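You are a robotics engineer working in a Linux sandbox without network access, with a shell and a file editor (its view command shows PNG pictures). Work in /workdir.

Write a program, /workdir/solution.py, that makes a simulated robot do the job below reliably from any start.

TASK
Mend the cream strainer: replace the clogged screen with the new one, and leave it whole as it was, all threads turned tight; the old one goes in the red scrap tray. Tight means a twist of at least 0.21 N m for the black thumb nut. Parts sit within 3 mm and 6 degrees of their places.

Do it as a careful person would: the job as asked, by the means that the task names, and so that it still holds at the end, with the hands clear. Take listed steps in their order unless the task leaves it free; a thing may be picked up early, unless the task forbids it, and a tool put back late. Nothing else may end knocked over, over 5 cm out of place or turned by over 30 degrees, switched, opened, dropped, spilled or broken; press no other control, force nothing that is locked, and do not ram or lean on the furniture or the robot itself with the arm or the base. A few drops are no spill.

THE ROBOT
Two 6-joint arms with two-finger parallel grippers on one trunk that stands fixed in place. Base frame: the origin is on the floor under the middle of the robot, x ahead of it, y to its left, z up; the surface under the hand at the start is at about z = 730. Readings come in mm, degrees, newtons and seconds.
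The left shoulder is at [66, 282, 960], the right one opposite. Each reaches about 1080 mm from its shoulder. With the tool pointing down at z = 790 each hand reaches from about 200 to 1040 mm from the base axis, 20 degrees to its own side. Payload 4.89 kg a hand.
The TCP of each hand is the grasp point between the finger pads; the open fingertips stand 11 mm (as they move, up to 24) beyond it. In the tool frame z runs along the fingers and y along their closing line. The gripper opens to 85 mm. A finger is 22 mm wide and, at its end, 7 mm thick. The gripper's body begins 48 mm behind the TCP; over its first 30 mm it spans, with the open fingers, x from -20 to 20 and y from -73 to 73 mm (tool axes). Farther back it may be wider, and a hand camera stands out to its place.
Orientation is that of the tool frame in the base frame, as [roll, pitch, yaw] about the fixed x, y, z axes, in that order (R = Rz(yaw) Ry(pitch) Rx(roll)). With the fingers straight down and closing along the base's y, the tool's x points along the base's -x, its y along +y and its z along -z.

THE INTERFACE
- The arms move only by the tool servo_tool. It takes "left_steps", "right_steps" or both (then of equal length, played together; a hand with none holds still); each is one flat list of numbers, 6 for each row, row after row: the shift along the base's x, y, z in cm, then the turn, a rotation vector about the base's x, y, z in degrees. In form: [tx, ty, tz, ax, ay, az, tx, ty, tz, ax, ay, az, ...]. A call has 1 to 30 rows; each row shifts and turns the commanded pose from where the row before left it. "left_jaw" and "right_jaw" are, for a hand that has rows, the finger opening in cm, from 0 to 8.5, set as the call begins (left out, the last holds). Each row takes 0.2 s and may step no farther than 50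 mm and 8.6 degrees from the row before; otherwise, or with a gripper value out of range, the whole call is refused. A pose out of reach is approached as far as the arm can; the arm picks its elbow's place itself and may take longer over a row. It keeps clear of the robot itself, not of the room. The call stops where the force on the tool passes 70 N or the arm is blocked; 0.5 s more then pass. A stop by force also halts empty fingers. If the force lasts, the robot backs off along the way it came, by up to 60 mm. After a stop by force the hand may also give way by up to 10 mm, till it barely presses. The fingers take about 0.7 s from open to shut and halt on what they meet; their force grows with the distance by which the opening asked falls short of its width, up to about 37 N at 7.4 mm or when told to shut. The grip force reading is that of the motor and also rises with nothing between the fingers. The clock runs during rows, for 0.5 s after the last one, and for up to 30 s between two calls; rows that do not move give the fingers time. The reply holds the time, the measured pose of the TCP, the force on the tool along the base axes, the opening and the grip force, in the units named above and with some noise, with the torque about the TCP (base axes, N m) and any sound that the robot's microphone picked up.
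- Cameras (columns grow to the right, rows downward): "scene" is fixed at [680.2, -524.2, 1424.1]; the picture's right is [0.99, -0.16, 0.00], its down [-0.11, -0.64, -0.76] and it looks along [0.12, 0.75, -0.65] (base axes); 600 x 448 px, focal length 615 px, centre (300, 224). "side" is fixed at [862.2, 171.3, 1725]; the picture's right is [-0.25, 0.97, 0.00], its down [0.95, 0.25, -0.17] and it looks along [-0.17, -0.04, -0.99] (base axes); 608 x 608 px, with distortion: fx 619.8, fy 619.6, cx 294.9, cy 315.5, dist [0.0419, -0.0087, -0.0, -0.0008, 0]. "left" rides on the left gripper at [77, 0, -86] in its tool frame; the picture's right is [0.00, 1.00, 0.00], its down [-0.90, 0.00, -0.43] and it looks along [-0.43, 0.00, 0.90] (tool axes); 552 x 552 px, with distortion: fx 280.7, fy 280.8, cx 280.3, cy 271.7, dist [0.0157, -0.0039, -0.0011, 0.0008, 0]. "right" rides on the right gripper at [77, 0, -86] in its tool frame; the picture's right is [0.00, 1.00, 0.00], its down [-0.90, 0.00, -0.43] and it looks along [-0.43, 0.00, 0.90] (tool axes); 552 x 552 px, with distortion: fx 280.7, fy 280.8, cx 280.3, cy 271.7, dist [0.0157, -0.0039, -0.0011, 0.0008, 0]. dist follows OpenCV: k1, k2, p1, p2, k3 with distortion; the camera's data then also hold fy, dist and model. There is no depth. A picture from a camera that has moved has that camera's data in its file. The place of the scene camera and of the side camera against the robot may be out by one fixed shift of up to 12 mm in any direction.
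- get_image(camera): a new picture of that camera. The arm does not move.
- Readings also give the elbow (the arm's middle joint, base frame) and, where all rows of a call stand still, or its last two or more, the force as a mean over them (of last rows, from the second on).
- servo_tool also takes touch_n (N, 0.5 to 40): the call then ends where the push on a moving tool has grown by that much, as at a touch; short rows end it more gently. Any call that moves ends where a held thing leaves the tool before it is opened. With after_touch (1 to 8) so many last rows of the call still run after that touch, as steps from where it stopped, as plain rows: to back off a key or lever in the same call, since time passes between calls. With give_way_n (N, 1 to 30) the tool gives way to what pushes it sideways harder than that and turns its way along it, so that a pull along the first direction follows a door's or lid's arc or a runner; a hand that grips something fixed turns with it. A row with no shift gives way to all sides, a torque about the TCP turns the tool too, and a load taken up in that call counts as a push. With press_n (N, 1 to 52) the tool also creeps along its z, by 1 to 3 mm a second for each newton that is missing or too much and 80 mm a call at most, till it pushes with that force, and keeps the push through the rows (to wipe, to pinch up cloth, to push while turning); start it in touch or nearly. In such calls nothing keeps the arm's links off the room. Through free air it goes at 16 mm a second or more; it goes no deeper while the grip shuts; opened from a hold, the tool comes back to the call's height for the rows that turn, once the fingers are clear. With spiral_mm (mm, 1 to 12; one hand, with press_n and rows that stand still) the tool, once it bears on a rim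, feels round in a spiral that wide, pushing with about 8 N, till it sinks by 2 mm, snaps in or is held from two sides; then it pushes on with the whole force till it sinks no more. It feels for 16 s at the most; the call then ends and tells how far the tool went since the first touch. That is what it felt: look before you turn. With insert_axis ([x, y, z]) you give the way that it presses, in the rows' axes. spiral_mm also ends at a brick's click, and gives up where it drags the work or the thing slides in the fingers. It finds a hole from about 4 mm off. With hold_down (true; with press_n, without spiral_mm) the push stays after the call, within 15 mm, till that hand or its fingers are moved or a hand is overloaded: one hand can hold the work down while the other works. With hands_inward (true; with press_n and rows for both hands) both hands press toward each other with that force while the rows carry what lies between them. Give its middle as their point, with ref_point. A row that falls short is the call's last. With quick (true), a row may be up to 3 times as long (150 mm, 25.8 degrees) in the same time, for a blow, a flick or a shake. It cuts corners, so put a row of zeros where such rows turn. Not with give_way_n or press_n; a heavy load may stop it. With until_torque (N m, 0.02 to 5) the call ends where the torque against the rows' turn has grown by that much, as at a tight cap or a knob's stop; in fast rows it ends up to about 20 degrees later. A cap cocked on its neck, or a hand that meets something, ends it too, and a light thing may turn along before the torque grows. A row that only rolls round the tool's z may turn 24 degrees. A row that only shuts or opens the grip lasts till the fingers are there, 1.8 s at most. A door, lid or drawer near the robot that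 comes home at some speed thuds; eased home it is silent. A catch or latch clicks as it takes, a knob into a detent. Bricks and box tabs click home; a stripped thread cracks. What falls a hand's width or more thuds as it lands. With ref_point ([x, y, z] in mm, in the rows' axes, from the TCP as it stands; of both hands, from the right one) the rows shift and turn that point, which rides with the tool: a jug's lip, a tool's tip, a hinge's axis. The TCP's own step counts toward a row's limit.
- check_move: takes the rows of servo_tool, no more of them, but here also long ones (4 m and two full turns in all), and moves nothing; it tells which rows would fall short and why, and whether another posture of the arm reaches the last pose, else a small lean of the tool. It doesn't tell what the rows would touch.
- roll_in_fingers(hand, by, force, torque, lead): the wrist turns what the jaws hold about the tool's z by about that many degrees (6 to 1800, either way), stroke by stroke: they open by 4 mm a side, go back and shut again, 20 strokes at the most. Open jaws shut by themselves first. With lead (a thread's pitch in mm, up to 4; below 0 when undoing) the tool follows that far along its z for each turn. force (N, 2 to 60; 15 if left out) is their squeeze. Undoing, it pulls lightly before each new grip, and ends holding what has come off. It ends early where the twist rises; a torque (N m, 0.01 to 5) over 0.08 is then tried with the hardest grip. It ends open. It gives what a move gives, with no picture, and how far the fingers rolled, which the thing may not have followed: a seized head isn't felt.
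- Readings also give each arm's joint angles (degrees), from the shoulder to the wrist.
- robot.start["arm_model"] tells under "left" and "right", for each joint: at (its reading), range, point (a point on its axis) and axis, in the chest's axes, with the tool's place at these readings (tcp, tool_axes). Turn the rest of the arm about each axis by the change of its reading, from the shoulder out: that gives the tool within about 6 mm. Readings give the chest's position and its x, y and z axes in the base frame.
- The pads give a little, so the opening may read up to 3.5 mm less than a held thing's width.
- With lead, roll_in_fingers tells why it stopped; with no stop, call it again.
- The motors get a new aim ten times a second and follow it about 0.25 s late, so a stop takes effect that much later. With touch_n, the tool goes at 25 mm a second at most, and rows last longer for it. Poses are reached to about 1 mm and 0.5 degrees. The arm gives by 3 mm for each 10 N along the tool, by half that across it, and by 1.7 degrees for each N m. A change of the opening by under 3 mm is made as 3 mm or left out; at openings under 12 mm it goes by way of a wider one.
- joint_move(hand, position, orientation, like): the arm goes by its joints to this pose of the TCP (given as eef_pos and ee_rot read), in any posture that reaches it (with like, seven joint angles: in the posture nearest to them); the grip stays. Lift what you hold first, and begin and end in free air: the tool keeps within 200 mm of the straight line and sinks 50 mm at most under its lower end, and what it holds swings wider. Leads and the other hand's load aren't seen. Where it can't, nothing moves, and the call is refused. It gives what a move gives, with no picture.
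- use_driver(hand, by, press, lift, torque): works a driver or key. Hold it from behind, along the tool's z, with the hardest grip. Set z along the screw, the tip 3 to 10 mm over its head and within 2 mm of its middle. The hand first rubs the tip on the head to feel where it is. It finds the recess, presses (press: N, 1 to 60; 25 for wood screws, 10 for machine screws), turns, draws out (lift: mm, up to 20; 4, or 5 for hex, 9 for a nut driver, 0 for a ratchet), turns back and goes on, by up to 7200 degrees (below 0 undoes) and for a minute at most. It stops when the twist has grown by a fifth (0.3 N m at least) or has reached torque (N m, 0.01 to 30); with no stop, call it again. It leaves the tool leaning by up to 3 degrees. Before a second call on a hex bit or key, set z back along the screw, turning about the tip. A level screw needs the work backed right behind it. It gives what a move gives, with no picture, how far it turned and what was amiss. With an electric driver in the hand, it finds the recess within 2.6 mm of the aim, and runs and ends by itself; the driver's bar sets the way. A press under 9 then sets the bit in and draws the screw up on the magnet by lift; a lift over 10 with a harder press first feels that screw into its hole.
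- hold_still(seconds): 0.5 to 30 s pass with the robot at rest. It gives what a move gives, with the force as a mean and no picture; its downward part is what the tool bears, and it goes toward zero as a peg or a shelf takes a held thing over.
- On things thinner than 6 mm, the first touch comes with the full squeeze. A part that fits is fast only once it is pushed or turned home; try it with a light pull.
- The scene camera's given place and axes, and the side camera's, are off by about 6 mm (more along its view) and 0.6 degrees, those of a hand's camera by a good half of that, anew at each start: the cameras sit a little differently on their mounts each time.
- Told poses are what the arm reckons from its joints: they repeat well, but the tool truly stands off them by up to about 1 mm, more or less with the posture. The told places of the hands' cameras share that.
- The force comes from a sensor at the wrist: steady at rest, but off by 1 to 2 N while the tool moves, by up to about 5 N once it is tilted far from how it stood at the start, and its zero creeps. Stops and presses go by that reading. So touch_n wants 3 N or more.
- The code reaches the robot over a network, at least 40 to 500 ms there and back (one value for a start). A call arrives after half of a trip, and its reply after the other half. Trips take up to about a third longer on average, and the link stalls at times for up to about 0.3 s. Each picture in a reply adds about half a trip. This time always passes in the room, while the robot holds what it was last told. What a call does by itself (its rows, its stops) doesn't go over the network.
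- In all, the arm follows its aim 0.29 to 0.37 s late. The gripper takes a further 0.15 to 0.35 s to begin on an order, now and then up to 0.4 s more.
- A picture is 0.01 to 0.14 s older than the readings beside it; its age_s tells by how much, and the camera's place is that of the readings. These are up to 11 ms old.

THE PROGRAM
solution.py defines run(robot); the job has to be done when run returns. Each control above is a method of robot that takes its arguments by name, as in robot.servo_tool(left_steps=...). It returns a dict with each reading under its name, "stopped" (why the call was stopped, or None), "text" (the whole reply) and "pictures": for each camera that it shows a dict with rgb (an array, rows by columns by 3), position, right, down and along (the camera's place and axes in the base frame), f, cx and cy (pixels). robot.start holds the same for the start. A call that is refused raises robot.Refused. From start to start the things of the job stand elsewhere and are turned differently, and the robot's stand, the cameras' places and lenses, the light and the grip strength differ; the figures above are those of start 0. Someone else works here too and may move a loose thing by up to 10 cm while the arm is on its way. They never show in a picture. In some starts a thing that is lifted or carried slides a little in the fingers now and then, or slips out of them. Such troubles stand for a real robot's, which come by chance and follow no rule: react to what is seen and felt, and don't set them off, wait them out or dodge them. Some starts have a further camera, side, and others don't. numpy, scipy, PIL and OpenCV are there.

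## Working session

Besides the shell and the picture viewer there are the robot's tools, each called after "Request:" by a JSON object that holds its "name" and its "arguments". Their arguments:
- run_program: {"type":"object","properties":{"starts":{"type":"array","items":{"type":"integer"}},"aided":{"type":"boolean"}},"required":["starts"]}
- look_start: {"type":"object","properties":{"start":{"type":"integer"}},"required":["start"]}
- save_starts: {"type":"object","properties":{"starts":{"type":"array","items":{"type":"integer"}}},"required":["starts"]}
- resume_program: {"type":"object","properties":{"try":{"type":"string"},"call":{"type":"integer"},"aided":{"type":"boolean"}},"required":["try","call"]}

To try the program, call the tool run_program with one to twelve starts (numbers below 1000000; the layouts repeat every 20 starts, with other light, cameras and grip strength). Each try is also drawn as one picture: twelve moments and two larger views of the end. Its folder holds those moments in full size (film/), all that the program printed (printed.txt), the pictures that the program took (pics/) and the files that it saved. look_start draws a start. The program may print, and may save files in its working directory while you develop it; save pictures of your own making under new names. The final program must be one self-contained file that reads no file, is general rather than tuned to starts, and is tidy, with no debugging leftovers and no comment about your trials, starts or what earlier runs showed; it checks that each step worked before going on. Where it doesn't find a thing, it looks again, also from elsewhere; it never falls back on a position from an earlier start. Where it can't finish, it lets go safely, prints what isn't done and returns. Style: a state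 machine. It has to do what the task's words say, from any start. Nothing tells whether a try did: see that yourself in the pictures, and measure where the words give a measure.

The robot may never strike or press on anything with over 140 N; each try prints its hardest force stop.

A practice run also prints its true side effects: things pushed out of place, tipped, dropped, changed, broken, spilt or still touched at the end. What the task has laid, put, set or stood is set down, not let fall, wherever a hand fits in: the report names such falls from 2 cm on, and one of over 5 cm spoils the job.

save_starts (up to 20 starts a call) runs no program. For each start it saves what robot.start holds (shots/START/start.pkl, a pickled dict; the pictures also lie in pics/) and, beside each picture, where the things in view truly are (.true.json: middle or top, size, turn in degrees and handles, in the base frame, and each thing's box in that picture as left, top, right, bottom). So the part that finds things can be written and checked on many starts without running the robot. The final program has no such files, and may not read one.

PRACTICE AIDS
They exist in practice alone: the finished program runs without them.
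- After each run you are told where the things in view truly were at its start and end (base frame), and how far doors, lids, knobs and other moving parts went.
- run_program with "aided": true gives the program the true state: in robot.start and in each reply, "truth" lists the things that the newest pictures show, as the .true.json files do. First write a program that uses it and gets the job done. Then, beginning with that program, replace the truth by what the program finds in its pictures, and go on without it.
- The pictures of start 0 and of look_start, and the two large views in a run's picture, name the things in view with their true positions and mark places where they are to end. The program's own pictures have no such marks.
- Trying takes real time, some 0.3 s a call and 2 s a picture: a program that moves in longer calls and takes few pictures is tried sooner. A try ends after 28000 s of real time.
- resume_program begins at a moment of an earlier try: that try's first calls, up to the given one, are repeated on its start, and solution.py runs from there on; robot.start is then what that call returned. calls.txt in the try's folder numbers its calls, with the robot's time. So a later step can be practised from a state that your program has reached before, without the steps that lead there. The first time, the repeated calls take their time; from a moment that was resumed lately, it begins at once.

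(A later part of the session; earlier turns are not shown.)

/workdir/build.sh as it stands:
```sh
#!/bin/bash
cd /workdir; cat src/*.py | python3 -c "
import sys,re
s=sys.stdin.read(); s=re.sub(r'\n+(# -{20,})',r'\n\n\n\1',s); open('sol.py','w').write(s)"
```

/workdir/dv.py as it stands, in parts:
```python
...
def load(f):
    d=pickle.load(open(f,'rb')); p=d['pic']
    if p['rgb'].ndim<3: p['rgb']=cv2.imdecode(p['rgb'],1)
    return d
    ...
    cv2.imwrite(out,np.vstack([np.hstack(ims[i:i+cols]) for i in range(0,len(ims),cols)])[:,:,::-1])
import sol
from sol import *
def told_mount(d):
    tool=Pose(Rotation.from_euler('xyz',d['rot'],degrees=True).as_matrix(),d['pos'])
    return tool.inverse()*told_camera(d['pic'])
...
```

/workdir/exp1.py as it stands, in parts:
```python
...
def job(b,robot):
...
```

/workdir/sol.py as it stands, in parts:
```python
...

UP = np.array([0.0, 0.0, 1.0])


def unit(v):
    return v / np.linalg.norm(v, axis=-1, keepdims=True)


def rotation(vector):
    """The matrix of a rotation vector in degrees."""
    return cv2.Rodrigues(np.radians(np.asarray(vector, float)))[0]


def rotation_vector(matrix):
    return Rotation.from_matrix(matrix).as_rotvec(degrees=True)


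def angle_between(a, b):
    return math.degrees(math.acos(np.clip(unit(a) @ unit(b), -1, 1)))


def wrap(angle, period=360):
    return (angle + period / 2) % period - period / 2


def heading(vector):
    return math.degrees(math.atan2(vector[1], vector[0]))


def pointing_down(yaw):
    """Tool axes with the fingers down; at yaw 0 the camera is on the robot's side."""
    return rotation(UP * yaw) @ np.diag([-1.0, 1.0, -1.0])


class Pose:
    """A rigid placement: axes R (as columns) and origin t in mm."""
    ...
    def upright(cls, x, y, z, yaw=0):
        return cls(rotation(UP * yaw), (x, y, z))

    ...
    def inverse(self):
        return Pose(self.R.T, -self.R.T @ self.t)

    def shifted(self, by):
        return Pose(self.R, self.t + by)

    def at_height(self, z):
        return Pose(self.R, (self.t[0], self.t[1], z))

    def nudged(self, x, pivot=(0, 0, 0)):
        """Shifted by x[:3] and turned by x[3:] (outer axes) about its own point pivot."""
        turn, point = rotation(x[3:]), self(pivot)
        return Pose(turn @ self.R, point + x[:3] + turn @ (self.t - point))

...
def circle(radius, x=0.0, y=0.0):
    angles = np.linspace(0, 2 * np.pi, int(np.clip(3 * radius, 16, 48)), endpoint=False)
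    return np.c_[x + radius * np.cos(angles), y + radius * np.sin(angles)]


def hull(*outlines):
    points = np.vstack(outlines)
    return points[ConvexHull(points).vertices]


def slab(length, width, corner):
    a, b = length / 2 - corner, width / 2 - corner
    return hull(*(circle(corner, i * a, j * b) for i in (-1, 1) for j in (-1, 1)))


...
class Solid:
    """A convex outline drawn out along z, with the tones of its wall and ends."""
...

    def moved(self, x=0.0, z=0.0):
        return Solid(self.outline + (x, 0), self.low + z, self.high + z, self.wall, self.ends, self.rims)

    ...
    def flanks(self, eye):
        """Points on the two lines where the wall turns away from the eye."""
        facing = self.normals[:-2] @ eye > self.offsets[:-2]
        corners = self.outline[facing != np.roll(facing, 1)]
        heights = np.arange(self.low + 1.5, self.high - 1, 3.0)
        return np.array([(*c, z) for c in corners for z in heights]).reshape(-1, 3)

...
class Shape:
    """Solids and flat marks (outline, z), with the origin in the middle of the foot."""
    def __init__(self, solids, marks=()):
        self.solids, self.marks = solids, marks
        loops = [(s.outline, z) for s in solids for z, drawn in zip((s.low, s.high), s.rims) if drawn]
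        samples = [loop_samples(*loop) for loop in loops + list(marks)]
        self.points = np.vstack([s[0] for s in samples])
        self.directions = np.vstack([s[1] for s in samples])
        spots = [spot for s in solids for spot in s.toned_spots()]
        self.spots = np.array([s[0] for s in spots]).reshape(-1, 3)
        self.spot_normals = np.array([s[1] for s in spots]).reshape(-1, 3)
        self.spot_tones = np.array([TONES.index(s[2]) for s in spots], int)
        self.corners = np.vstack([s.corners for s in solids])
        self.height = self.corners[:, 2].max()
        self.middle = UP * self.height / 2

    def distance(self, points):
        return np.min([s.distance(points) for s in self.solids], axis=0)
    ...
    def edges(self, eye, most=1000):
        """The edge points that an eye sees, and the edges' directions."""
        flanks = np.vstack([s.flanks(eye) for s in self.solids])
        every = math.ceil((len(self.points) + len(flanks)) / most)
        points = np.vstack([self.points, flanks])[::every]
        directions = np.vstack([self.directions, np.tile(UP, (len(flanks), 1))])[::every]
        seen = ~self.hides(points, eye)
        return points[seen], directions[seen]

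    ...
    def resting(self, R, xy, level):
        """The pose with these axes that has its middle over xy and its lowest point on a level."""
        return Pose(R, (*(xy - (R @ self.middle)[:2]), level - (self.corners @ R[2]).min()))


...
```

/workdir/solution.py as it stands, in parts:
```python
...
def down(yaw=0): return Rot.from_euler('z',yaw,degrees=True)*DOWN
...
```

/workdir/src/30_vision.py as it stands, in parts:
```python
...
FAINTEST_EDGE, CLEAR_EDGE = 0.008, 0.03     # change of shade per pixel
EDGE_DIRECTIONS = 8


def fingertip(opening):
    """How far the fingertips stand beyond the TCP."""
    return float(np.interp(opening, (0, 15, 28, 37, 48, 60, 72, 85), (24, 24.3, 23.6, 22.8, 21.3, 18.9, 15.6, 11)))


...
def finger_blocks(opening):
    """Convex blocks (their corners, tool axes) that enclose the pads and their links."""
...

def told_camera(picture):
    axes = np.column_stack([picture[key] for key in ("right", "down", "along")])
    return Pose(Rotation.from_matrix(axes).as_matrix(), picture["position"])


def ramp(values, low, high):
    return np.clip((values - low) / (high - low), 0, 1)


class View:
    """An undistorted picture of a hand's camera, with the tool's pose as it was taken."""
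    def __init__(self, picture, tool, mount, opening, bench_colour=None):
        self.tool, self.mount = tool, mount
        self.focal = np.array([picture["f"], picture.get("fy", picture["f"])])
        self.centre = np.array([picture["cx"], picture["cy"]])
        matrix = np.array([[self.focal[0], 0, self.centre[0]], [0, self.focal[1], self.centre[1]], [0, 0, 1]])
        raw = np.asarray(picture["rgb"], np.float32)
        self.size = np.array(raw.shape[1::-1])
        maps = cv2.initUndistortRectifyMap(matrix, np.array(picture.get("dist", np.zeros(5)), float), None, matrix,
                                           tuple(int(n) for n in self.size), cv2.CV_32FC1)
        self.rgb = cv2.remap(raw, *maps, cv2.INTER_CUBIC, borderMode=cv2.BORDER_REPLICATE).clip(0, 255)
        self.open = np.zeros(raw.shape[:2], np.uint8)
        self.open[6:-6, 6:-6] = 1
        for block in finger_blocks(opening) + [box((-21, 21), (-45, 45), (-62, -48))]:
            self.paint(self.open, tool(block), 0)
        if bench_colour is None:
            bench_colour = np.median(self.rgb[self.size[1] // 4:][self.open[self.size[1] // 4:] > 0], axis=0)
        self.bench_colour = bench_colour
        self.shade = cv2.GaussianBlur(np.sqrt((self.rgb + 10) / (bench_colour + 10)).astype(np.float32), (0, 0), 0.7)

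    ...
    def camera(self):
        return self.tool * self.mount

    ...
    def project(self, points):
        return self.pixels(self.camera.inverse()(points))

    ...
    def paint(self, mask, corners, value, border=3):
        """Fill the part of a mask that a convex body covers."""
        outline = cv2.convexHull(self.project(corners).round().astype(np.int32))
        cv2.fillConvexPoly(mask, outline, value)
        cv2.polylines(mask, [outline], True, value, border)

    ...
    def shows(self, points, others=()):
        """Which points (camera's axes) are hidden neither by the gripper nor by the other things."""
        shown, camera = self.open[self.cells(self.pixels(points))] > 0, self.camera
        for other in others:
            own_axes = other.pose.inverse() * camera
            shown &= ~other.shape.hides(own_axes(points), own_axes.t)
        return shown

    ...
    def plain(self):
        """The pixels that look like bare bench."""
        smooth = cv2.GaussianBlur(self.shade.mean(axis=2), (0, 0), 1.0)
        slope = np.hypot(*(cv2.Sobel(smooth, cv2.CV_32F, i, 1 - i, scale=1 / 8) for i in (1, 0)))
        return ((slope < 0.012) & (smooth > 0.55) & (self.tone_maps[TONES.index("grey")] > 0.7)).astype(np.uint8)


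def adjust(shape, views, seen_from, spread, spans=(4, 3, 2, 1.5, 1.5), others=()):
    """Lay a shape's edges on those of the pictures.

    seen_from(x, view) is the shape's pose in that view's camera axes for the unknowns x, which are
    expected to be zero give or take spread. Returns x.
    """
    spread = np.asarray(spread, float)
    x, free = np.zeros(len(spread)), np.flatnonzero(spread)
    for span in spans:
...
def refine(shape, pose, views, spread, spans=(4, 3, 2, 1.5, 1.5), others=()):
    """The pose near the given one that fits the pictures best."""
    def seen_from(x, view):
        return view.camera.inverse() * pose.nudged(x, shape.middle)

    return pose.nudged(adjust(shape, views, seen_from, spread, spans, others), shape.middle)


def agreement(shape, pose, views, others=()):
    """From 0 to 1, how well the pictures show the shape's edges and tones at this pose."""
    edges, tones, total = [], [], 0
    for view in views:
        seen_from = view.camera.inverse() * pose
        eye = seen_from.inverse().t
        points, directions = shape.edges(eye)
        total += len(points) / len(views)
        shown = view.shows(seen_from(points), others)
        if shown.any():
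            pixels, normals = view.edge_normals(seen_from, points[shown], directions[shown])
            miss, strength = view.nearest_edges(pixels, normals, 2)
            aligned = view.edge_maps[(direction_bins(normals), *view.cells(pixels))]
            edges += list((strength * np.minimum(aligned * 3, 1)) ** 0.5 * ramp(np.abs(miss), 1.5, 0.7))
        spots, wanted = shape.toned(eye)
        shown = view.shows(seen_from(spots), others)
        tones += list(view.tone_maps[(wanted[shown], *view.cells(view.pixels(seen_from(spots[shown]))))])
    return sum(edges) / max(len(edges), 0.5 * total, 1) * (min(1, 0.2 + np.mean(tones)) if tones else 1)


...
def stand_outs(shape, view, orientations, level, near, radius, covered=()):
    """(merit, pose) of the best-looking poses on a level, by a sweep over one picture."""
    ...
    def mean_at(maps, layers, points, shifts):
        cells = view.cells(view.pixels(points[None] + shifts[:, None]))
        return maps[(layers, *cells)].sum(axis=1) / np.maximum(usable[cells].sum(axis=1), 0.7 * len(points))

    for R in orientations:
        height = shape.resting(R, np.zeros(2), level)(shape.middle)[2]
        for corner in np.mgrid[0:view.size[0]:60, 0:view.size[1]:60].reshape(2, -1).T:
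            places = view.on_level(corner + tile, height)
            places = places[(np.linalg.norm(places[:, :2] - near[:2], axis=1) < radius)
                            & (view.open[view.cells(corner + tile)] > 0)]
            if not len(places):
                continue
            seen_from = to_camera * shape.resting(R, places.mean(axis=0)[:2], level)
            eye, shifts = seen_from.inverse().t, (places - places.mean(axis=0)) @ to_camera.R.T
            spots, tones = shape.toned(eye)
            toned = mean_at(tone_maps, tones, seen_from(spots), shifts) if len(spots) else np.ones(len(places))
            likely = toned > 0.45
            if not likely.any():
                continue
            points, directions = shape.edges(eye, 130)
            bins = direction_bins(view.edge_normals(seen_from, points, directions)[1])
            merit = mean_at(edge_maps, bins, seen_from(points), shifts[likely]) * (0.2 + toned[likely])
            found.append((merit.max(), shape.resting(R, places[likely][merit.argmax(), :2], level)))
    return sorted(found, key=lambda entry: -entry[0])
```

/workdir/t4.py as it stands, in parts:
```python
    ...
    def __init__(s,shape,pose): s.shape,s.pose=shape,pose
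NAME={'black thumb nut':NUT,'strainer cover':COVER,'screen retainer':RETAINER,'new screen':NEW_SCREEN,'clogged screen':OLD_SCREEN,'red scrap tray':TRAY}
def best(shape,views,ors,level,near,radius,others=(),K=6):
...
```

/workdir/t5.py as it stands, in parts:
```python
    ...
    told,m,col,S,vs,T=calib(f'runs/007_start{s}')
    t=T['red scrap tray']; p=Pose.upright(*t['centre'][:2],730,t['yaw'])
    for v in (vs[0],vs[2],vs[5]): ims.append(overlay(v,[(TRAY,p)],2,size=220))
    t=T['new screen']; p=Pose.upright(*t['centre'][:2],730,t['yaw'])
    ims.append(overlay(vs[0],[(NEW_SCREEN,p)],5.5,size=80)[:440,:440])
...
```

View /workdir/tmp/a.png

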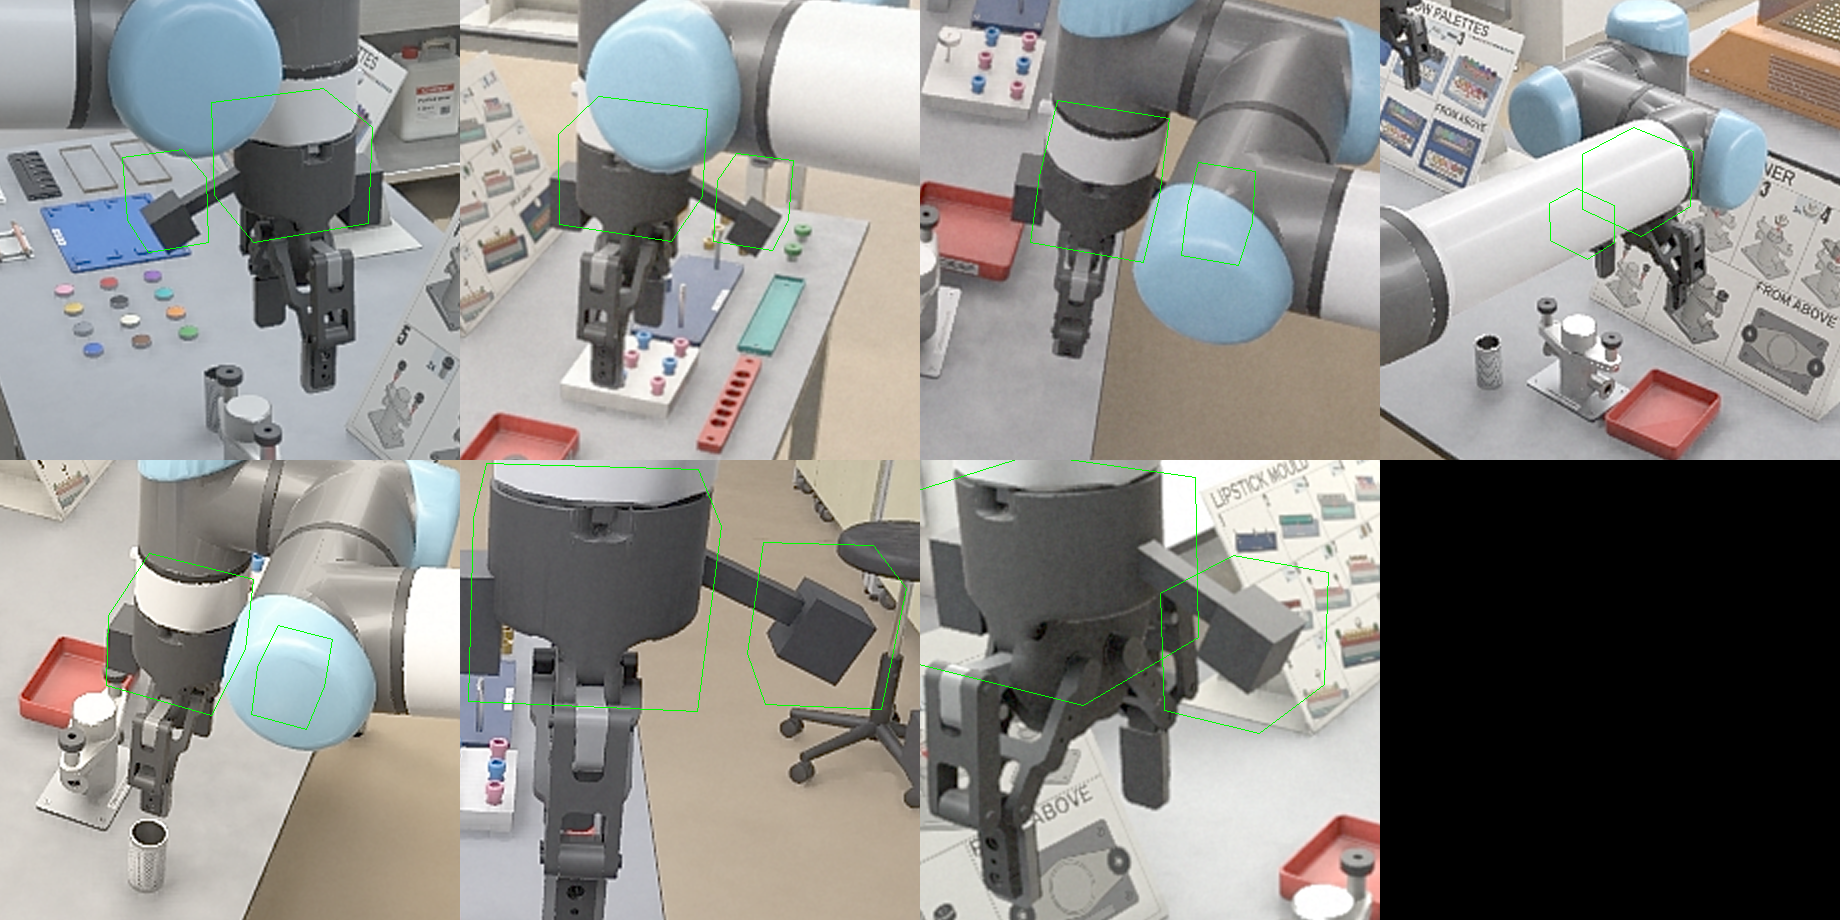

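```bash
cd /workdir
cat > src/00_head.py <<'E'
"""Mend the cream strainer: take it apart, scrap the clogged screen, and build it up again with the new one.

The hand cameras find each thing by laying its edges on the pictures. Every contact is made under a
force or torque guard. The job itself is the state machine in class Job, at the end of the file.
Lengths are in mm, angles in degrees, forces in N and torques in N m.
"""
import itertools
import math
from dataclasses import dataclass
from enum import Enum
from functools import cached_property, lru_cache

import cv2
import numpy as np
from scipy import ndimage
from scipy.spatial import ConvexHull
from scipy.spatial.transform import Rotation
E
python3 - <<'E'
s=open('src/10_geometry.py').read()
s=s.replace('UP = np.array([0.0, 0.0, 1.0])\n','UP = np.array([0.0, 0.0, 1.0])\nTONES = ("hollow", "black", "white", "brown", "red", "grey")\n')
s=s.replace('''def pointing_down(yaw):
    """Tool axes with the fingers down; at yaw 0 the camera is on the robot's side."""
    return rotation(UP * yaw) @ np.diag([-1.0, 1.0, -1.0])
''','''def apart(a, b):
    """The level distance between points."""
    return np.linalg.norm(a[..., :2] - b[..., :2], axis=-1)


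def ramp(values, low, high):
    return np.clip((values - low) / (high - low), 0, 1)


def box(x, y, z):
    return np.array(list(itertools.product(x, y, z)), float)
''')
s=s.replace('''    def moved(self, x=0.0, z=0.0):
        return Solid(self.outline + (x, 0), self.low + z''','''    def moved(self, x=0.0, y=0.0, z=0.0):
        return Solid(self.outline + (x, y), self.low + z''')
s=s.replace('''        flanks = np.vstack([s.flanks(eye) for s in self.solids])
''','''        flanks = np.vstack([np.empty((0, 3))] + [s.flanks(eye) for s in self.solids if any(s.rims)])
''')
s=s.replace('''        self.middle = UP * self.height / 2
''','''        self.middle = UP * self.height / 2
        self.radius = np.linalg.norm(self.corners - self.middle, axis=1).max()
''')
s=s.replace('''        return Pose(R, (*(xy - (R @ self.middle)[:2]), level''','''        return Pose(R, (*(xy[:2] - (R @ self.middle)[:2]), level''')
open('src/10_geometry.py','w').write(s)

s=open('src/30_vision.py').read()
a=s.index('def fingertip('); b=s.index('def told_camera(')
s=s[:a]+s[b:]
s=s.replace('''def ramp(values, low, high):
    return np.clip((values - low) / (high - low), 0, 1)


''','')
s=s.replace('''        for block in finger_blocks(opening) + [box((-21, 21), (-45, 45), (-62, -48))]:''','''        for block in gripper_blocks(opening):''')
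s=s.replace('''    return sum(edges) / max(len(edges), 0.5 * total, 1) *''','''    return sum(edges) / max(len(edges), 0.4 * total * min(len(views), 3), 1) *''')
s=s.replace("(np.linalg.norm(places[:, :2] - near[:2], axis=1) < radius)\n                            & (view.open[view.cells(corner + tile)] > 0)]","(apart(places, near) < radius) & (view.open[view.cells(corner + tile)] > 0)]")
s=s.replace("places.mean(axis=0)[:2], level)","places.mean(axis=0), level)").replace("places[likely][merit.argmax(), :2], level)","places[likely][merit.argmax()], level)")
s=s.replace("    return sorted(found, key=lambda entry: -entry[0])\n","    return found\n")
open('src/30_vision.py','w').write(s)
E
cat > src/20_parts.py <<'E'

# ---------------------------------------------------------------- the things

STUD = 58.0            # the studs' distance from the strainer's axis
FLANGE_TOP = 78.0      # heights are above the bench
COVER_TOP = 84.0
DOME_TOP = 112.0
STUD_TOP = 98.0
THREAD_START = 91.0    # the foot of a nut that sits loose on its stud
SCREEN_SEAT = 22.0
SCREEN_TOP = 92.0
TRAY_FLOOR = 4.0
PITCH = 1.25
FLANGE = hull(circle(27), circle(13, -STUD), circle(13, STUD))

NUT = Shape([Solid(circle(8), 0, 25.5, rims=(True, False)), Solid(circle(13.7), 25.5, 36, "black", "black")],
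            [(circle(4.25), 36)])
COVER = Shape([Solid(FLANGE, 0, 6), Solid(circle(24), 6, 31.6), Solid(circle(21.6), 31.6, 34, rims=(False, True))],
              [(circle(4.9, x), 6) for x in (-STUD, STUD)])
RETAINER = Shape([Solid(circle(16), 0, 8, rims=(True, False)),
                  Solid(circle(18.4), 8, 11, ends="white"), Solid(circle(8), 11, 23, ends="white")])
NEW_SCREEN = Shape([Solid(circle(18.5), 0, 70, "grey", "hollow")], [(circle(16.85), z) for z in (0, 70)])
OLD_SCREEN = Shape([Solid(circle(18.6), 0, 70, "brown", "brown")], [(circle(16.85), z) for z in (0, 70)])
TRAY = Shape([Solid(slab(121, 101, 6), 0, TRAY_FLOOR, ends="red", rims=(False, False))]
             + [Solid(slab(124, 3, 1), 0, 30, rims=(False, False)).moved(y=y) for y in (-52.5, 52.5)]
             + [Solid(slab(3, 104, 1), 0, 30, rims=(False, False)).moved(x=x) for x in (-62.5, 62.5)],
             [(slab(128, 108, 9), 30), (slab(122, 102, 6), 30)])
BODY = Shape([Solid(slab(123.6, 83.6, 5), 0, 5, rims=(False, True)), Solid(circle(26), 5, 70, rims=(True, False)),
              Solid(FLANGE, 70, FLANGE_TOP)]
             + [Solid(circle(3.8, x), FLANGE_TOP, STUD_TOP, rims=(True, False)) for x in (-STUD, STUD)])
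WHOLE_STRAINER = Shape(BODY.solids[:2] + [Solid(FLANGE, 70, COVER_TOP)]
                       + [solid.moved(z=FLANGE_TOP) for solid in COVER.solids[1:]]
                       + [solid.moved(x=x, z=COVER_TOP) for x in (-STUD, STUD) for solid in NUT.solids],
                       [(circle(4.25, x), COVER_TOP + NUT.height) for x in (-STUD, STUD)])


@dataclass(eq=False)
class Thing:
    name: str
    shape: Shape
    is_round: bool = False
    rests: tuple = (0,)        # the tilts at which it can rest on a flat surface
    pose: Pose = None          # None while its place isn't known
    bar: float = 0.45          # the agreement at which a picture counts as showing it

    @property
    def middle(self):
        return self.pose(self.shape.middle)

    @property
    def corners(self):
        return self.pose(self.shape.corners)

    def orientations(self):
        """The axes it can rest with, in steps that move its outline by a few mm."""
        step = math.degrees(7 / self.shape.radius)
        for tilt in self.rests:
            span = 360 if tilt % 180 else step if self.is_round else 180
            for yaw in np.arange(0, span, step):
                yield rotation(UP * yaw) @ rotation((tilt, 0, 0))


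@dataclass(eq=False)
class Part(Thing):
    seat: tuple = (0, 0, 0)    # its foot when fitted, in the strainer's axes
    entry: float = 0.0         # its foot's height as it first meets the strainer
    hold: float = 0.0          # the TCP's height over its foot when it is gripped upright
    width: float = 0.0         # ... and its width there
    waists: tuple = ()         # (height over its foot, width) of the places to grip it by when fallen
    fitted: bool = True


def thumb_nut(name, x):
    return Part(name, NUT, True, (0, 77, 180), seat=(x, 0, COVER_TOP), entry=STUD_TOP,
                hold=40, width=28, waists=((30.5, 28), (9, 16)))


def screen(name, shape, fitted):
    return Part(name, shape, True, (0, 90), seat=(0, 0, SCREEN_SEAT), entry=FLANGE_TOP,
                hold=81.5, width=37, waists=((48, 37), (22, 37)), fitted=fitted)
E
cat > src/25_gripper.py <<'E'

# ---------------------------------------------------------------- the gripper

def pointing_down(yaw, lean=0):
    """Tool axes with the fingers down. At yaw 0 the camera is on the robot's side; a lean raises it."""
    return rotation(UP * yaw) @ np.diag([-1.0, 1.0, -1.0]) @ rotation((0, lean, 0))


def tool_yaw(pose):
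    return heading(pose.R[:, 1]) - 90


def fingertip(opening):
    """How far the fingertips stand beyond the TCP."""
    return float(np.interp(opening, (0, 15, 28, 37, 48, 60, 72, 85), (24, 24.3, 23.6, 22.8, 21.3, 18.9, 15.6, 11)))


def wide_for(width):
    """The opening with which the fingers pass over a width."""
    return min(width + 14, 85)


def gripper_blocks(opening):
    """Convex blocks (their corners, tool axes) that enclose the pads, their links and the palm."""
    tip, gap = fingertip(opening), opening / 2
    blocks = [box((-21, 21), (-45, 45), (-62, -48))]
    for side in (-1, 1):
        blocks.append(box((-11, 11), (side * gap, side * (gap + 8)), (tip - 38, tip)))
        blocks.append(box((-8, 8), (side * (gap + 6), side * (gap + 16)), (tip - 38, tip - 7)))
        blocks.append(np.vstack([box((-20, 20), (side * (gap + 1), side * (gap + 32)), (tip - 37,)),
                                 box((-20, 20), (side * 3, side * (gap / 2 + 54)), (-60,))]))
    return blocks


@lru_cache
def gripper_points(opening):
    """Points spread over the gripper, its camera and the wrist (tool axes)."""
    housings = [box((62, 98), (-14, 14), (-114, -78)), box((-54, -38), (-20, 20), (-118, -82))]
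    points = [a + share * (b - a) for block in gripper_blocks(opening) + housings
              for a, b in itertools.combinations(block, 2) for share in (0, 0.5, 1)]
    wrist = [(*xy, z) for xy in circle(45)[::4] for z in range(-290, -80, 40)]
    return np.unique(np.round(points + wrist, 1), axis=0)
E
cat > src/35_bench.py <<'E'


class Bench:
    """The bench's bare area. Whatever else stands on it is an obstacle that leans away as it rises."""

    CELL, HALF = 3.0, 170

    def __init__(self, views, strainer, known):
        self.z = strainer.t[2]
        self.corner = strainer.t[:2] - self.CELL * self.HALF
        cells = np.moveaxis(np.mgrid[0:2 * self.HALF, 0:2 * self.HALF], 0, -1)
        self.grid = np.dstack([self.corner + self.CELL * cells, np.full(cells.shape[:2], self.z)])
        bare = self.distance_to(known) < 15
        for view in views:
            passable = view.plain.copy()
            for thing in known:
                for solid in thing.shape.solids:
                    view.paint(passable, thing.pose(solid.corners), 1, 15)
            seen = view.cells(view.project(self.grid))
            areas = ndimage.label(cv2.morphologyEx((passable & view.open)[seen], cv2.MORPH_OPEN, self.disc(15)))[0]
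            bare |= (areas > 0) & (areas == areas[self.HALF, self.HALF]) & (view.plain[seen] > 0)
        bare = cv2.morphologyEx(bare.astype(np.uint8), cv2.MORPH_CLOSE, self.disc(7))
        self.room = self.CELL * (ndimage.distance_transform_edt(bare) - ndimage.distance_transform_edt(1 - bare))

    @staticmethod
    def disc(cells):
        return cv2.getStructuringElement(cv2.MORPH_ELLIPSE, (cells, cells))

    def cells(self, points):
        return np.clip(np.rint((points[..., :2] - self.corner) / self.CELL).astype(int), 0, 2 * self.HALF - 1)

    def distance_to(self, things):
        """For each cell, how far it is from the nearest of these things, seen from above."""
        free = np.ones(self.grid.shape[:2], np.uint8)
        for thing in things:
            cv2.fillConvexPoly(free, cv2.convexHull(self.cells(thing.corners)[:, ::-1].astype(np.int32)), 0)
        return self.CELL * ndimage.distance_transform_edt(free)

    def margin(self, points, room=None):
        """How far points lie inside the bare area, or the values of another map at them."""
        cells = self.cells(points)
        return (self.room if room is None else room)[cells[..., 0], cells[..., 1]]

    def distance(self, points):
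        return self.margin(points) + 0.6 * np.maximum(points[..., 2] - self.z - 15, 0)
E
cat > src/40_hand.py <<'E'

# ---------------------------------------------------------------- the hands

STILL = np.zeros(6)
MOST_TWIST = 150       # of the tool's yaw against the direction from the arm's base
ROLL_LIMIT = 155       # of the last joint, in strokes


class Setback(Exception):
    """A step didn't work. lost is the thing whose place is no longer known, if any."""

    def __init__(self, what, lost=None):
        super().__init__(what)
        self.lost = lost


class Hand:
    """One arm with its gripper and camera, and the part that it holds."""

    def __init__(self, robot, side):
        self.robot, self.side, self.reading = robot, side, robot.start
        model = robot.start["arm_model"][side]
        self.base = np.add(robot.start["chest position"], model["point"][0])
        self.roll_sense = -np.sign(np.dot(model["axis"][-1], model["tool_axes"][2]))
        self.rest = Pose(pointing_down(0), self.base + (390, 0, 90))
        self.told_mount = self.mount = self.pose.inverse() * told_camera(robot.start["pictures"][side])
        self.bench_colour = None
        self.strainer = None       # the strainer's pose as this arm reckons it
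        self.load = None
        self.in_hand = None        # the load's pose in the tool's axes

    def read(self, name):
        return self.reading[f"{self.side}_{name}"]

    @property
    def pose(self):
        return Pose(Rotation.from_euler("xyz", self.read("ee_rot"), degrees=True).as_matrix(), self.read("eef_pos"))

    @property
    def opening(self):
        return self.read("opening")

    def twist(self, pose):
        return wrap(tool_yaw(pose) - heading(pose.t - self.base))

    def spare_reach(self, pose):
        """How far the arm stays short of a safe stretch at this pose."""
        wrist = pose((0, 0, -242)) - self.base
        return 805 - math.hypot(math.sqrt(max(wrist[0] ** 2 + wrist[1] ** 2 - 134 ** 2, 0)) - 100, wrist[2])

    def reaches(self, point, height):
        return self.spare_reach(Pose(pointing_down(0), (*point[:2], height))) > 0

    def within_reach(self, pose):
        while self.spare_reach(pose) < 0:
            pose = pose.shifted(10 * unit(self.base - pose.t))
        return pose

    def play(self, rows, jaw=None, **guard):
        """Run rows (mm and degrees). Returns whether the guard ended them."""
        settings = dict(guard) if jaw is None else {**guard, f"{self.side}_jaw": jaw / 10}
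        for first in range(0, len(rows), 30):
            steps = np.array(rows[first:first + 30]) * (0.1, 0.1, 0.1, 1, 1, 1)
            self.reading = self.robot.servo_tool(**{f"{self.side}_steps": steps.ravel().tolist()}, **settings)
            stopped = self.reading["stopped"]
            if self.load:
                self.follow_load(slipped="left the tool" in (stopped or ""))
            if stopped and guard and "asked" in stopped:
                return True
            if stopped:
                raise Setback(stopped)
        return False

    def follow_load(self, slipped):
        part = self.load
        part.pose = self.pose * self.in_hand
        if slipped or self.opening < self.held_width - 4:
            self.load = None
            raise Setback(f"the {part.name} slipped out of the fingers", part)

    def move(self, target, step=40, jaw=None, **guard):
        """Go straight to a pose, turning the way that the wrist allows. Returns whether the guard ended it."""
        start = self.pose
        swing = (self.twist(target) - self.twist(start)
                 + wrap(heading(target.t - self.base) - heading(start.t - self.base)))
        lean = rotation_vector(rotation(-UP * swing) @ target.R @ start.R.T)
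        turn_step = 4 if self.load else 8
        count = math.ceil(max(np.linalg.norm(target.t - start.t) / step,
                              math.hypot(swing, np.linalg.norm(lean)) / turn_step, 1))
        axes = [rotation(UP * swing * i / count) @ rotation(lean * i / count) for i in range(count + 1)]
        rows = [np.r_[(target.t - start.t) / count, rotation_vector(b @ a.T)] for a, b in zip(axes, axes[1:])]
        if self.play(rows if guard else rows + [STILL], jaw, **guard):
            return True
        if np.linalg.norm(target.t - self.pose.t) > 8:
            raise Setback(f"the {self.side} hand fell short of its aim")
        return False

    def settle(self, target, step=15):
        """Go to a pose and take out what is left of the error."""
        self.move(target, step)
        for _ in range(2):
            error = np.r_[target.t - self.pose.t, rotation_vector(target.R @ self.pose.R.T)]
            if np.abs(error).max() < 0.35:
                break
            self.play([0.6 * error, STILL])

    def feel(self, shift, step=1.5, force=5):
        """Shift until something resists. Returns whether something did."""
        count = math.ceil(np.linalg.norm(shift) / step)
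        return self.play([np.r_[shift / count, 0, 0, 0]] * count, touch_n=force)

    def spin(self, angle, step=22, **guard):
        """Roll about the tool's axis, anticlockwise seen from above. Returns whether the guard ended it."""
        count = max(1, math.ceil(abs(angle) / step))
        return self.play([np.r_[0, 0, 0, -self.pose.axis * angle / count]] * count, **guard)

    def wind_up(self, sense):
        """Roll back as far as the wrist goes, ready for a stroke in this sense."""
        self.spin(-sense * ROLL_LIMIT - self.roll_sense * self.read("joint angles")[-1])

    def grip(self, part, width):
        """Shut the fingers on a part that lies between them."""
        self.play([STILL], jaw=max(width - 12, 0))
        if not width - 4 < self.opening < width + 3:
            self.play([STILL], jaw=wide_for(max(width, self.opening)))
            raise Setback(f"the fingers didn't close on the {part.name}", part)
        in_hand = self.pose.inverse() * part.pose
        if width == part.width and part.pose.tilt < 6:
            in_hand.t[1] = 0
        self.load, self.in_hand, self.held_width = part, in_hand, self.opening

    def release(self):
        self.load = None
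        self.play([STILL], jaw=wide_for(self.held_width))

    def look(self, past_load=True):
        picture = self.robot.get_image(camera=self.side)["pictures"][self.side]
        tool = told_camera(picture) * self.told_mount.inverse()
        view = View(picture, tool, self.mount, self.opening, self.bench_colour)
        self.bench_colour = view.bench_colour
        if self.load and past_load:
            view.paint(view.open, self.load.corners, 0, 13)
        return view
E
python3 -c "
import pickle,numpy as np
d=pickle.load(open('shots/0/start.pkl','rb'))
for h in ('left','right'): m=d['arm_model'][h]; print(m['axis'][-1],m['tool_axes'],m['point'][0])
d=pickle.load(open('shots/7/start.pkl','rb')); print(d['chest position'],d['arm_model']['left']['point'][0])"
```

```text
[0.0004, 0.0006, 1.0] [[-1.0, 0.0003, 0.0004], [0.0003, 1.0, -0.0006], [-0.0004, -0.0006, -1.0]] [60.0, 420.0, 0.0]
[-0.0004, 0.0004, -1.0] [[-1.0, 0.0002, 0.0004], [0.0002, 1.0, 0.0004], [-0.0004, 0.0004, -1.0]] [60.0, -420.0, 0.0]
[-0.0, -0.1, 960.0] [60.0, 420.0, 0.0]
```

```bash
cd /workdir && cat > src/50_workplace.py <<'E'

# ---------------------------------------------------------------- finding things

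NOMINAL_BENCH = 730.0
HIGH, LOW = 300, 170   # the TCP's heights over the bench for wide and for close pictures
CARRY = 215            # ... and the greatest at which anything is carried
SEARCH_OFFSETS = ((0, 0), (0, 0), (0, 170), (0, -170), (-130, 0), (110, 0), (0, 330), (0, -330))


class Workplace:
    """What is known of the things on the bench, and the ways to look at them."""

    def __init__(self, robot):
        self.robot = robot
        self.hands = [Hand(robot, "left"), Hand(robot, "right")]
        self.hand = self.hands[0]
        self.z = NOMINAL_BENCH
        self.bench = None
        self.body = Thing("strainer", BODY)
        self.tray = Thing("scrap tray", TRAY)
        self.nuts = [thumb_nut("first thumb nut", STUD), thumb_nut("second thumb nut", -STUD)]
        self.cover = Part("cover", COVER, False, (0, 180), seat=(0, 0, FLANGE_TOP), entry=STUD_TOP,
                          hold=35, width=48, waists=((3, 54),))
        self.retainer = Part("retainer", RETAINER, True, (0, 73, 131, 180), seat=(0, 0, SCREEN_TOP - 8),
                             entry=SCREEN_TOP, hold=38, width=16, waists=((9.5, 37),))
        self.old_screen = screen("clogged screen", OLD_SCREEN)
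        self.new_screen = screen("new screen", NEW_SCREEN)
        self.assembly = [*self.nuts, self.cover, self.retainer, self.old_screen]
        self.things = [self.body, self.tray, self.new_screen, *self.assembly]

    def others(self, thing=None):
        """The things with a known place, but for this one and the load."""
        return [other for other in self.things if other.pose and other not in (thing, self.hand.load)]

    def seat(self, part):
        return self.body.pose * Pose(t=part.seat)

    def on_strainer(self, part):
        return part.corners[:, 2].min() > self.z + 15 and apart(part.middle, self.body.middle) < 75

    def in_tray(self, part):
        return np.all(np.abs(self.tray.pose.inverse()(part.corners)[:, :2]) < (63, 53))

    def use(self, hand):
        """Work with this hand from now on; the other one gets out of the way."""
        if hand is not self.hand:
            self.travel(self.hand.rest)
            self.hand = hand
            self.body.pose = hand.strainer or self.body.pose

    def travel(self, target, jaw=None):
        """Rise until the hand and its load clear everything, and cross to a pose or to above it."""
        hand = self.hand
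        points = gripper_points(15)
        if hand.load:
            points = np.vstack([points, hand.in_hand(hand.load.shape.corners)])
        top = max((other.corners[:, 2].max() for other in self.others()), default=self.z + LOW)
        height = top + 15 - min((points @ R[2]).min() for R in (hand.pose.R, target.R))
        if hand.pose.t[2] < height - 2:
            hand.move(hand.pose.at_height(height), 20)
        hand.move(target.at_height(max(height, target.t[2])), 25 if hand.load else 40, jaw)

    def look_from(self, place, height, yaw):
        pose = self.hand.within_reach(Pose(pointing_down(yaw), (*place[:2], self.z + height)))
        self.travel(pose, None if self.hand.load else 85)
        return self.hand.look()

    def look_round(self, place, height):
        """Three pictures from above a place, with the camera on three sides of it."""
        side = 1 if wrap(tool_yaw(self.hand.pose)) > 0 else -1
        return [self.look_from(place, height, side * yaw) for yaw in (90, 0, -90)]

    def confirm(self, thing, view=None):
        """Check in a picture that a thing is where it is thought to be, and correct its place."""
        views, others, shape = [view or self.hand.look()], self.others(thing), thing.shape
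        seen_from = views[0].camera.inverse() * thing.pose
        if np.mean(views[0].shows(seen_from(shape.edges(seen_from.inverse().t)[0]), others)) < 0.2:
            return
        spread = (3, 3, 0, 0, 0, 0 if thing.is_round and thing.pose.tilt < 6 else 3)
        poses = [refine(shape, thing.pose, views, spread, spans, others) for spans in (NEAR_SPANS, FAR_SPANS)]
        score, pose = max(((agreement(shape, pose, views, others), pose) for pose in poses), key=lambda fit: fit[0])
        if score < thing.bar:
            raise Setback(f"the {thing.name} isn't where it was", thing)
        thing.pose = pose

    def guesses(self, thing, views, near, radius):
        """The poses that look most like a thing: on the bench, on the strainer's top or in its seat."""
        shape, others, orientations = thing.shape, self.others(thing), list(thing.orientations())
        covered = [other.pose(solid.corners) for other in others if other is not self.tray
                   for solid in other.shape.solids if solid.high > 5]
        sweeps, poses = [(self.z, near, radius, covered)], []
        if isinstance(thing, Part) and self.bench and apart(near, self.body.middle) < radius + 70:
            top = COVER_TOP if self.cover in others and self.on_strainer(self.cover) else FLANGE_TOP
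            sweeps.append((self.z + top, self.body.middle, 70, ()))
            poses = [self.seat(thing).shifted(UP * rise) for rise in (0, 7)]
        found = [entry for view in views for sweep in sweeps for entry in stand_outs(shape, view, orientations, *sweep)]
        for _, pose in sorted(found, key=lambda entry: -entry[0]):
            middle = pose(shape.middle)
            taken = any(other.shape.distance(other.pose.inverse()(middle)) < 0 for other in others)
            astray = self.bench and thing is not self.tray and self.bench.margin(middle) < -35
            if not taken and not astray and not any(alike(shape, pose, other) for other in poses):
                poses.append(pose)
            if len(poses) == 14:
                break
        return poses

    def pick_out(self, thing, views, near, radius):
        """The pose at which these pictures show a thing, or None."""
        shape, others = thing.shape, self.others(thing)
        best, best_score = None, thing.bar
        for pose in self.guesses(thing, views, near, radius):
            slack = 5 if pose.tilt > 6 else 0
            pose = refine(shape, pose, views, (5, 5, 2, slack, slack, 5), MIDDLE_SPANS, others)
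            score = agreement(shape, pose, views, others)
            if score > best_score:
                best, best_score = pose, score
        if best and abs(best(shape.corners)[:, 2].min() - self.z) < 2.5:
            return shape.resting(best.R, best(shape.middle), self.z)
        return best

    def search(self, thing):
        """Find a thing, first from above where it last was and then from elsewhere."""
        last = (thing if thing.pose else self.body).middle
        for offset in SEARCH_OFFSETS:
            place = last + (*offset, 0)
            pose = self.pick_out(thing, self.look_round(place, HIGH), place, 280)
            if pose:
                place = pose(thing.shape.middle)
                pose = self.pick_out(thing, self.look_round(place, LOW), place, 30)
            if pose:
                if thing.pose and alike(thing.shape, pose, thing.pose):
                    thing.bar *= 0.8       # it hadn't moved, so it is merely hard to see
                thing.pose = pose
                return
        raise Setback(f"the {thing.name} is nowhere to be seen", thing)

    def fit_camera(self, views, free_height):
        """Fit the strainer's pose and the true place of this hand's camera to pictures from several sides."""
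        strainer, mount = self.body.pose, self.hand.mount
        x = adjust(WHOLE_STRAINER, views,
                   lambda x, view: (view.tool * mount.nudged(x[6:])).inverse() * strainer.nudged(x[:6]),
                   (5, 5, 10 * free_height, 0, 0, 2, 3, 3, 3, 0.5, 0.5, 0.5), FAR_SPANS)
        self.place_strainer(strainer.nudged(x[:6]))
        self.set_mount(mount.nudged(x[6:]), views)

    def centre_camera(self, views):
        """Take out the camera's sideways error, which shows as the strainer circling when the hand turns."""
        strainer, seen = self.body.pose, []
        for view in views:
            found = stand_outs(WHOLE_STRAINER, view, [strainer.R], self.z, strainer.t, 30)
            if not found:
                raise Setback("the strainer isn't where it seemed to be")
            seen.append(max(found, key=lambda entry: entry[0])[1].t[:2])
        terms = np.vstack([np.c_[np.eye(2), -view.tool.R[:2, :2]] for view in views])
        x = np.linalg.lstsq(terms, np.concatenate(seen), rcond=None)[0]
        self.place_strainer(Pose(strainer.R, (*x[:2], self.z)))
        self.set_mount(self.hand.mount.shifted((*x[2:], 0)), views)

    def set_mount(self, mount, views):
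        for owner in (self.hand, *views):
            owner.mount = mount

    def place_strainer(self, pose):
        self.body.pose, self.z = pose, pose.t[2]
        for part in self.assembly:
            part.pose = self.seat(part)

    def touch_cover(self):
        """Take the bench's height from a touch on the cover."""
        hand, opening = self.hand, 20
        over = Pose(pointing_down(0), self.body.pose(UP * (DOME_TOP + fingertip(opening) + 12)))
        self.travel(over, opening)
        hand.move(over, 10)
        if not hand.feel(-UP * 24, 1, 4):
            raise Setback("the fingers didn't meet the cover")
        self.place_strainer(self.body.pose.at_height(hand.pose.t[2] - fingertip(opening) - DOME_TOP))

    def calibrate(self, gauge_height):
        """Calibrate the hand's camera on the whole strainer. Returns the pictures that served."""
        views = self.look_round(self.body.middle, HIGH)
        self.centre_camera(views)
        self.fit_camera(views, gauge_height)
        if agreement(WHOLE_STRAINER, self.body.pose, views) < 0.55:
            raise Setback("the strainer isn't where it seemed to be")
        views += self.look_round(self.body.middle, LOW)
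        if gauge_height:
            self.fit_camera(views, True)
            self.touch_cover()
        self.fit_camera(views, False)
        if agreement(WHOLE_STRAINER, self.body.pose, views) < 0.55:
            raise Setback(f"the {self.hand.side} camera couldn't be calibrated")
        self.hand.strainer = self.body.pose
        return views
E
cat > src/60_handling.py <<'E'

# ---------------------------------------------------------------- handling things

NUDGES = ((0, 0), (1.2, 0), (-1.2, 0), (0, 1.2), (0, -1.2), (2.4, 0), (-2.4, 0))      # tool axes
BITE = 14              # how far the fingertips go past the middle of a fallen part
MOST_LEAN = 45
MOST_STROKES = 14
SEATING_TORQUE = 0.1
TIGHT_TORQUE = 0.36    # well over the 0.21 that counts as tight
SLIPPING_TORQUE = 0.28


class Handler(Workplace):
    """Taking, carrying, setting down, fitting and screwing."""

    def crowding(self, tool, opening, part):
        """How close the hand and its load come to other things when lowered to this pose."""
        hand = self.hand
        points = tool(gripper_points(opening))
        if (abs(hand.twist(tool)) > MOST_TWIST or hand.spare_reach(tool) < 0 or points[:, 2].min() < self.z + 0.5):
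            return math.inf
        if hand.load:
            points = np.vstack([points, (tool * hand.in_hand)(part.shape.corners)])
        points = np.vstack([points + UP * rise for rise in (0, 25, 50)])
        gaps = [other.shape.distance(other.pose.inverse()(points)) for other in self.others(part)]
        gaps = np.min(gaps + [self.bench.distance(points)], axis=0)
        return np.exp(-gaps / 5).sum() + 0.002 * abs(hand.twist(tool) - hand.twist(hand.pose))

    def roomiest(self, choices, part):
        """Of (tool pose, width) pairs, the one that leaves the most room."""
        costs = [self.crowding(tool, wide_for(width), part) for tool, width in choices]
        if not np.isfinite(min(costs, default=math.inf)):
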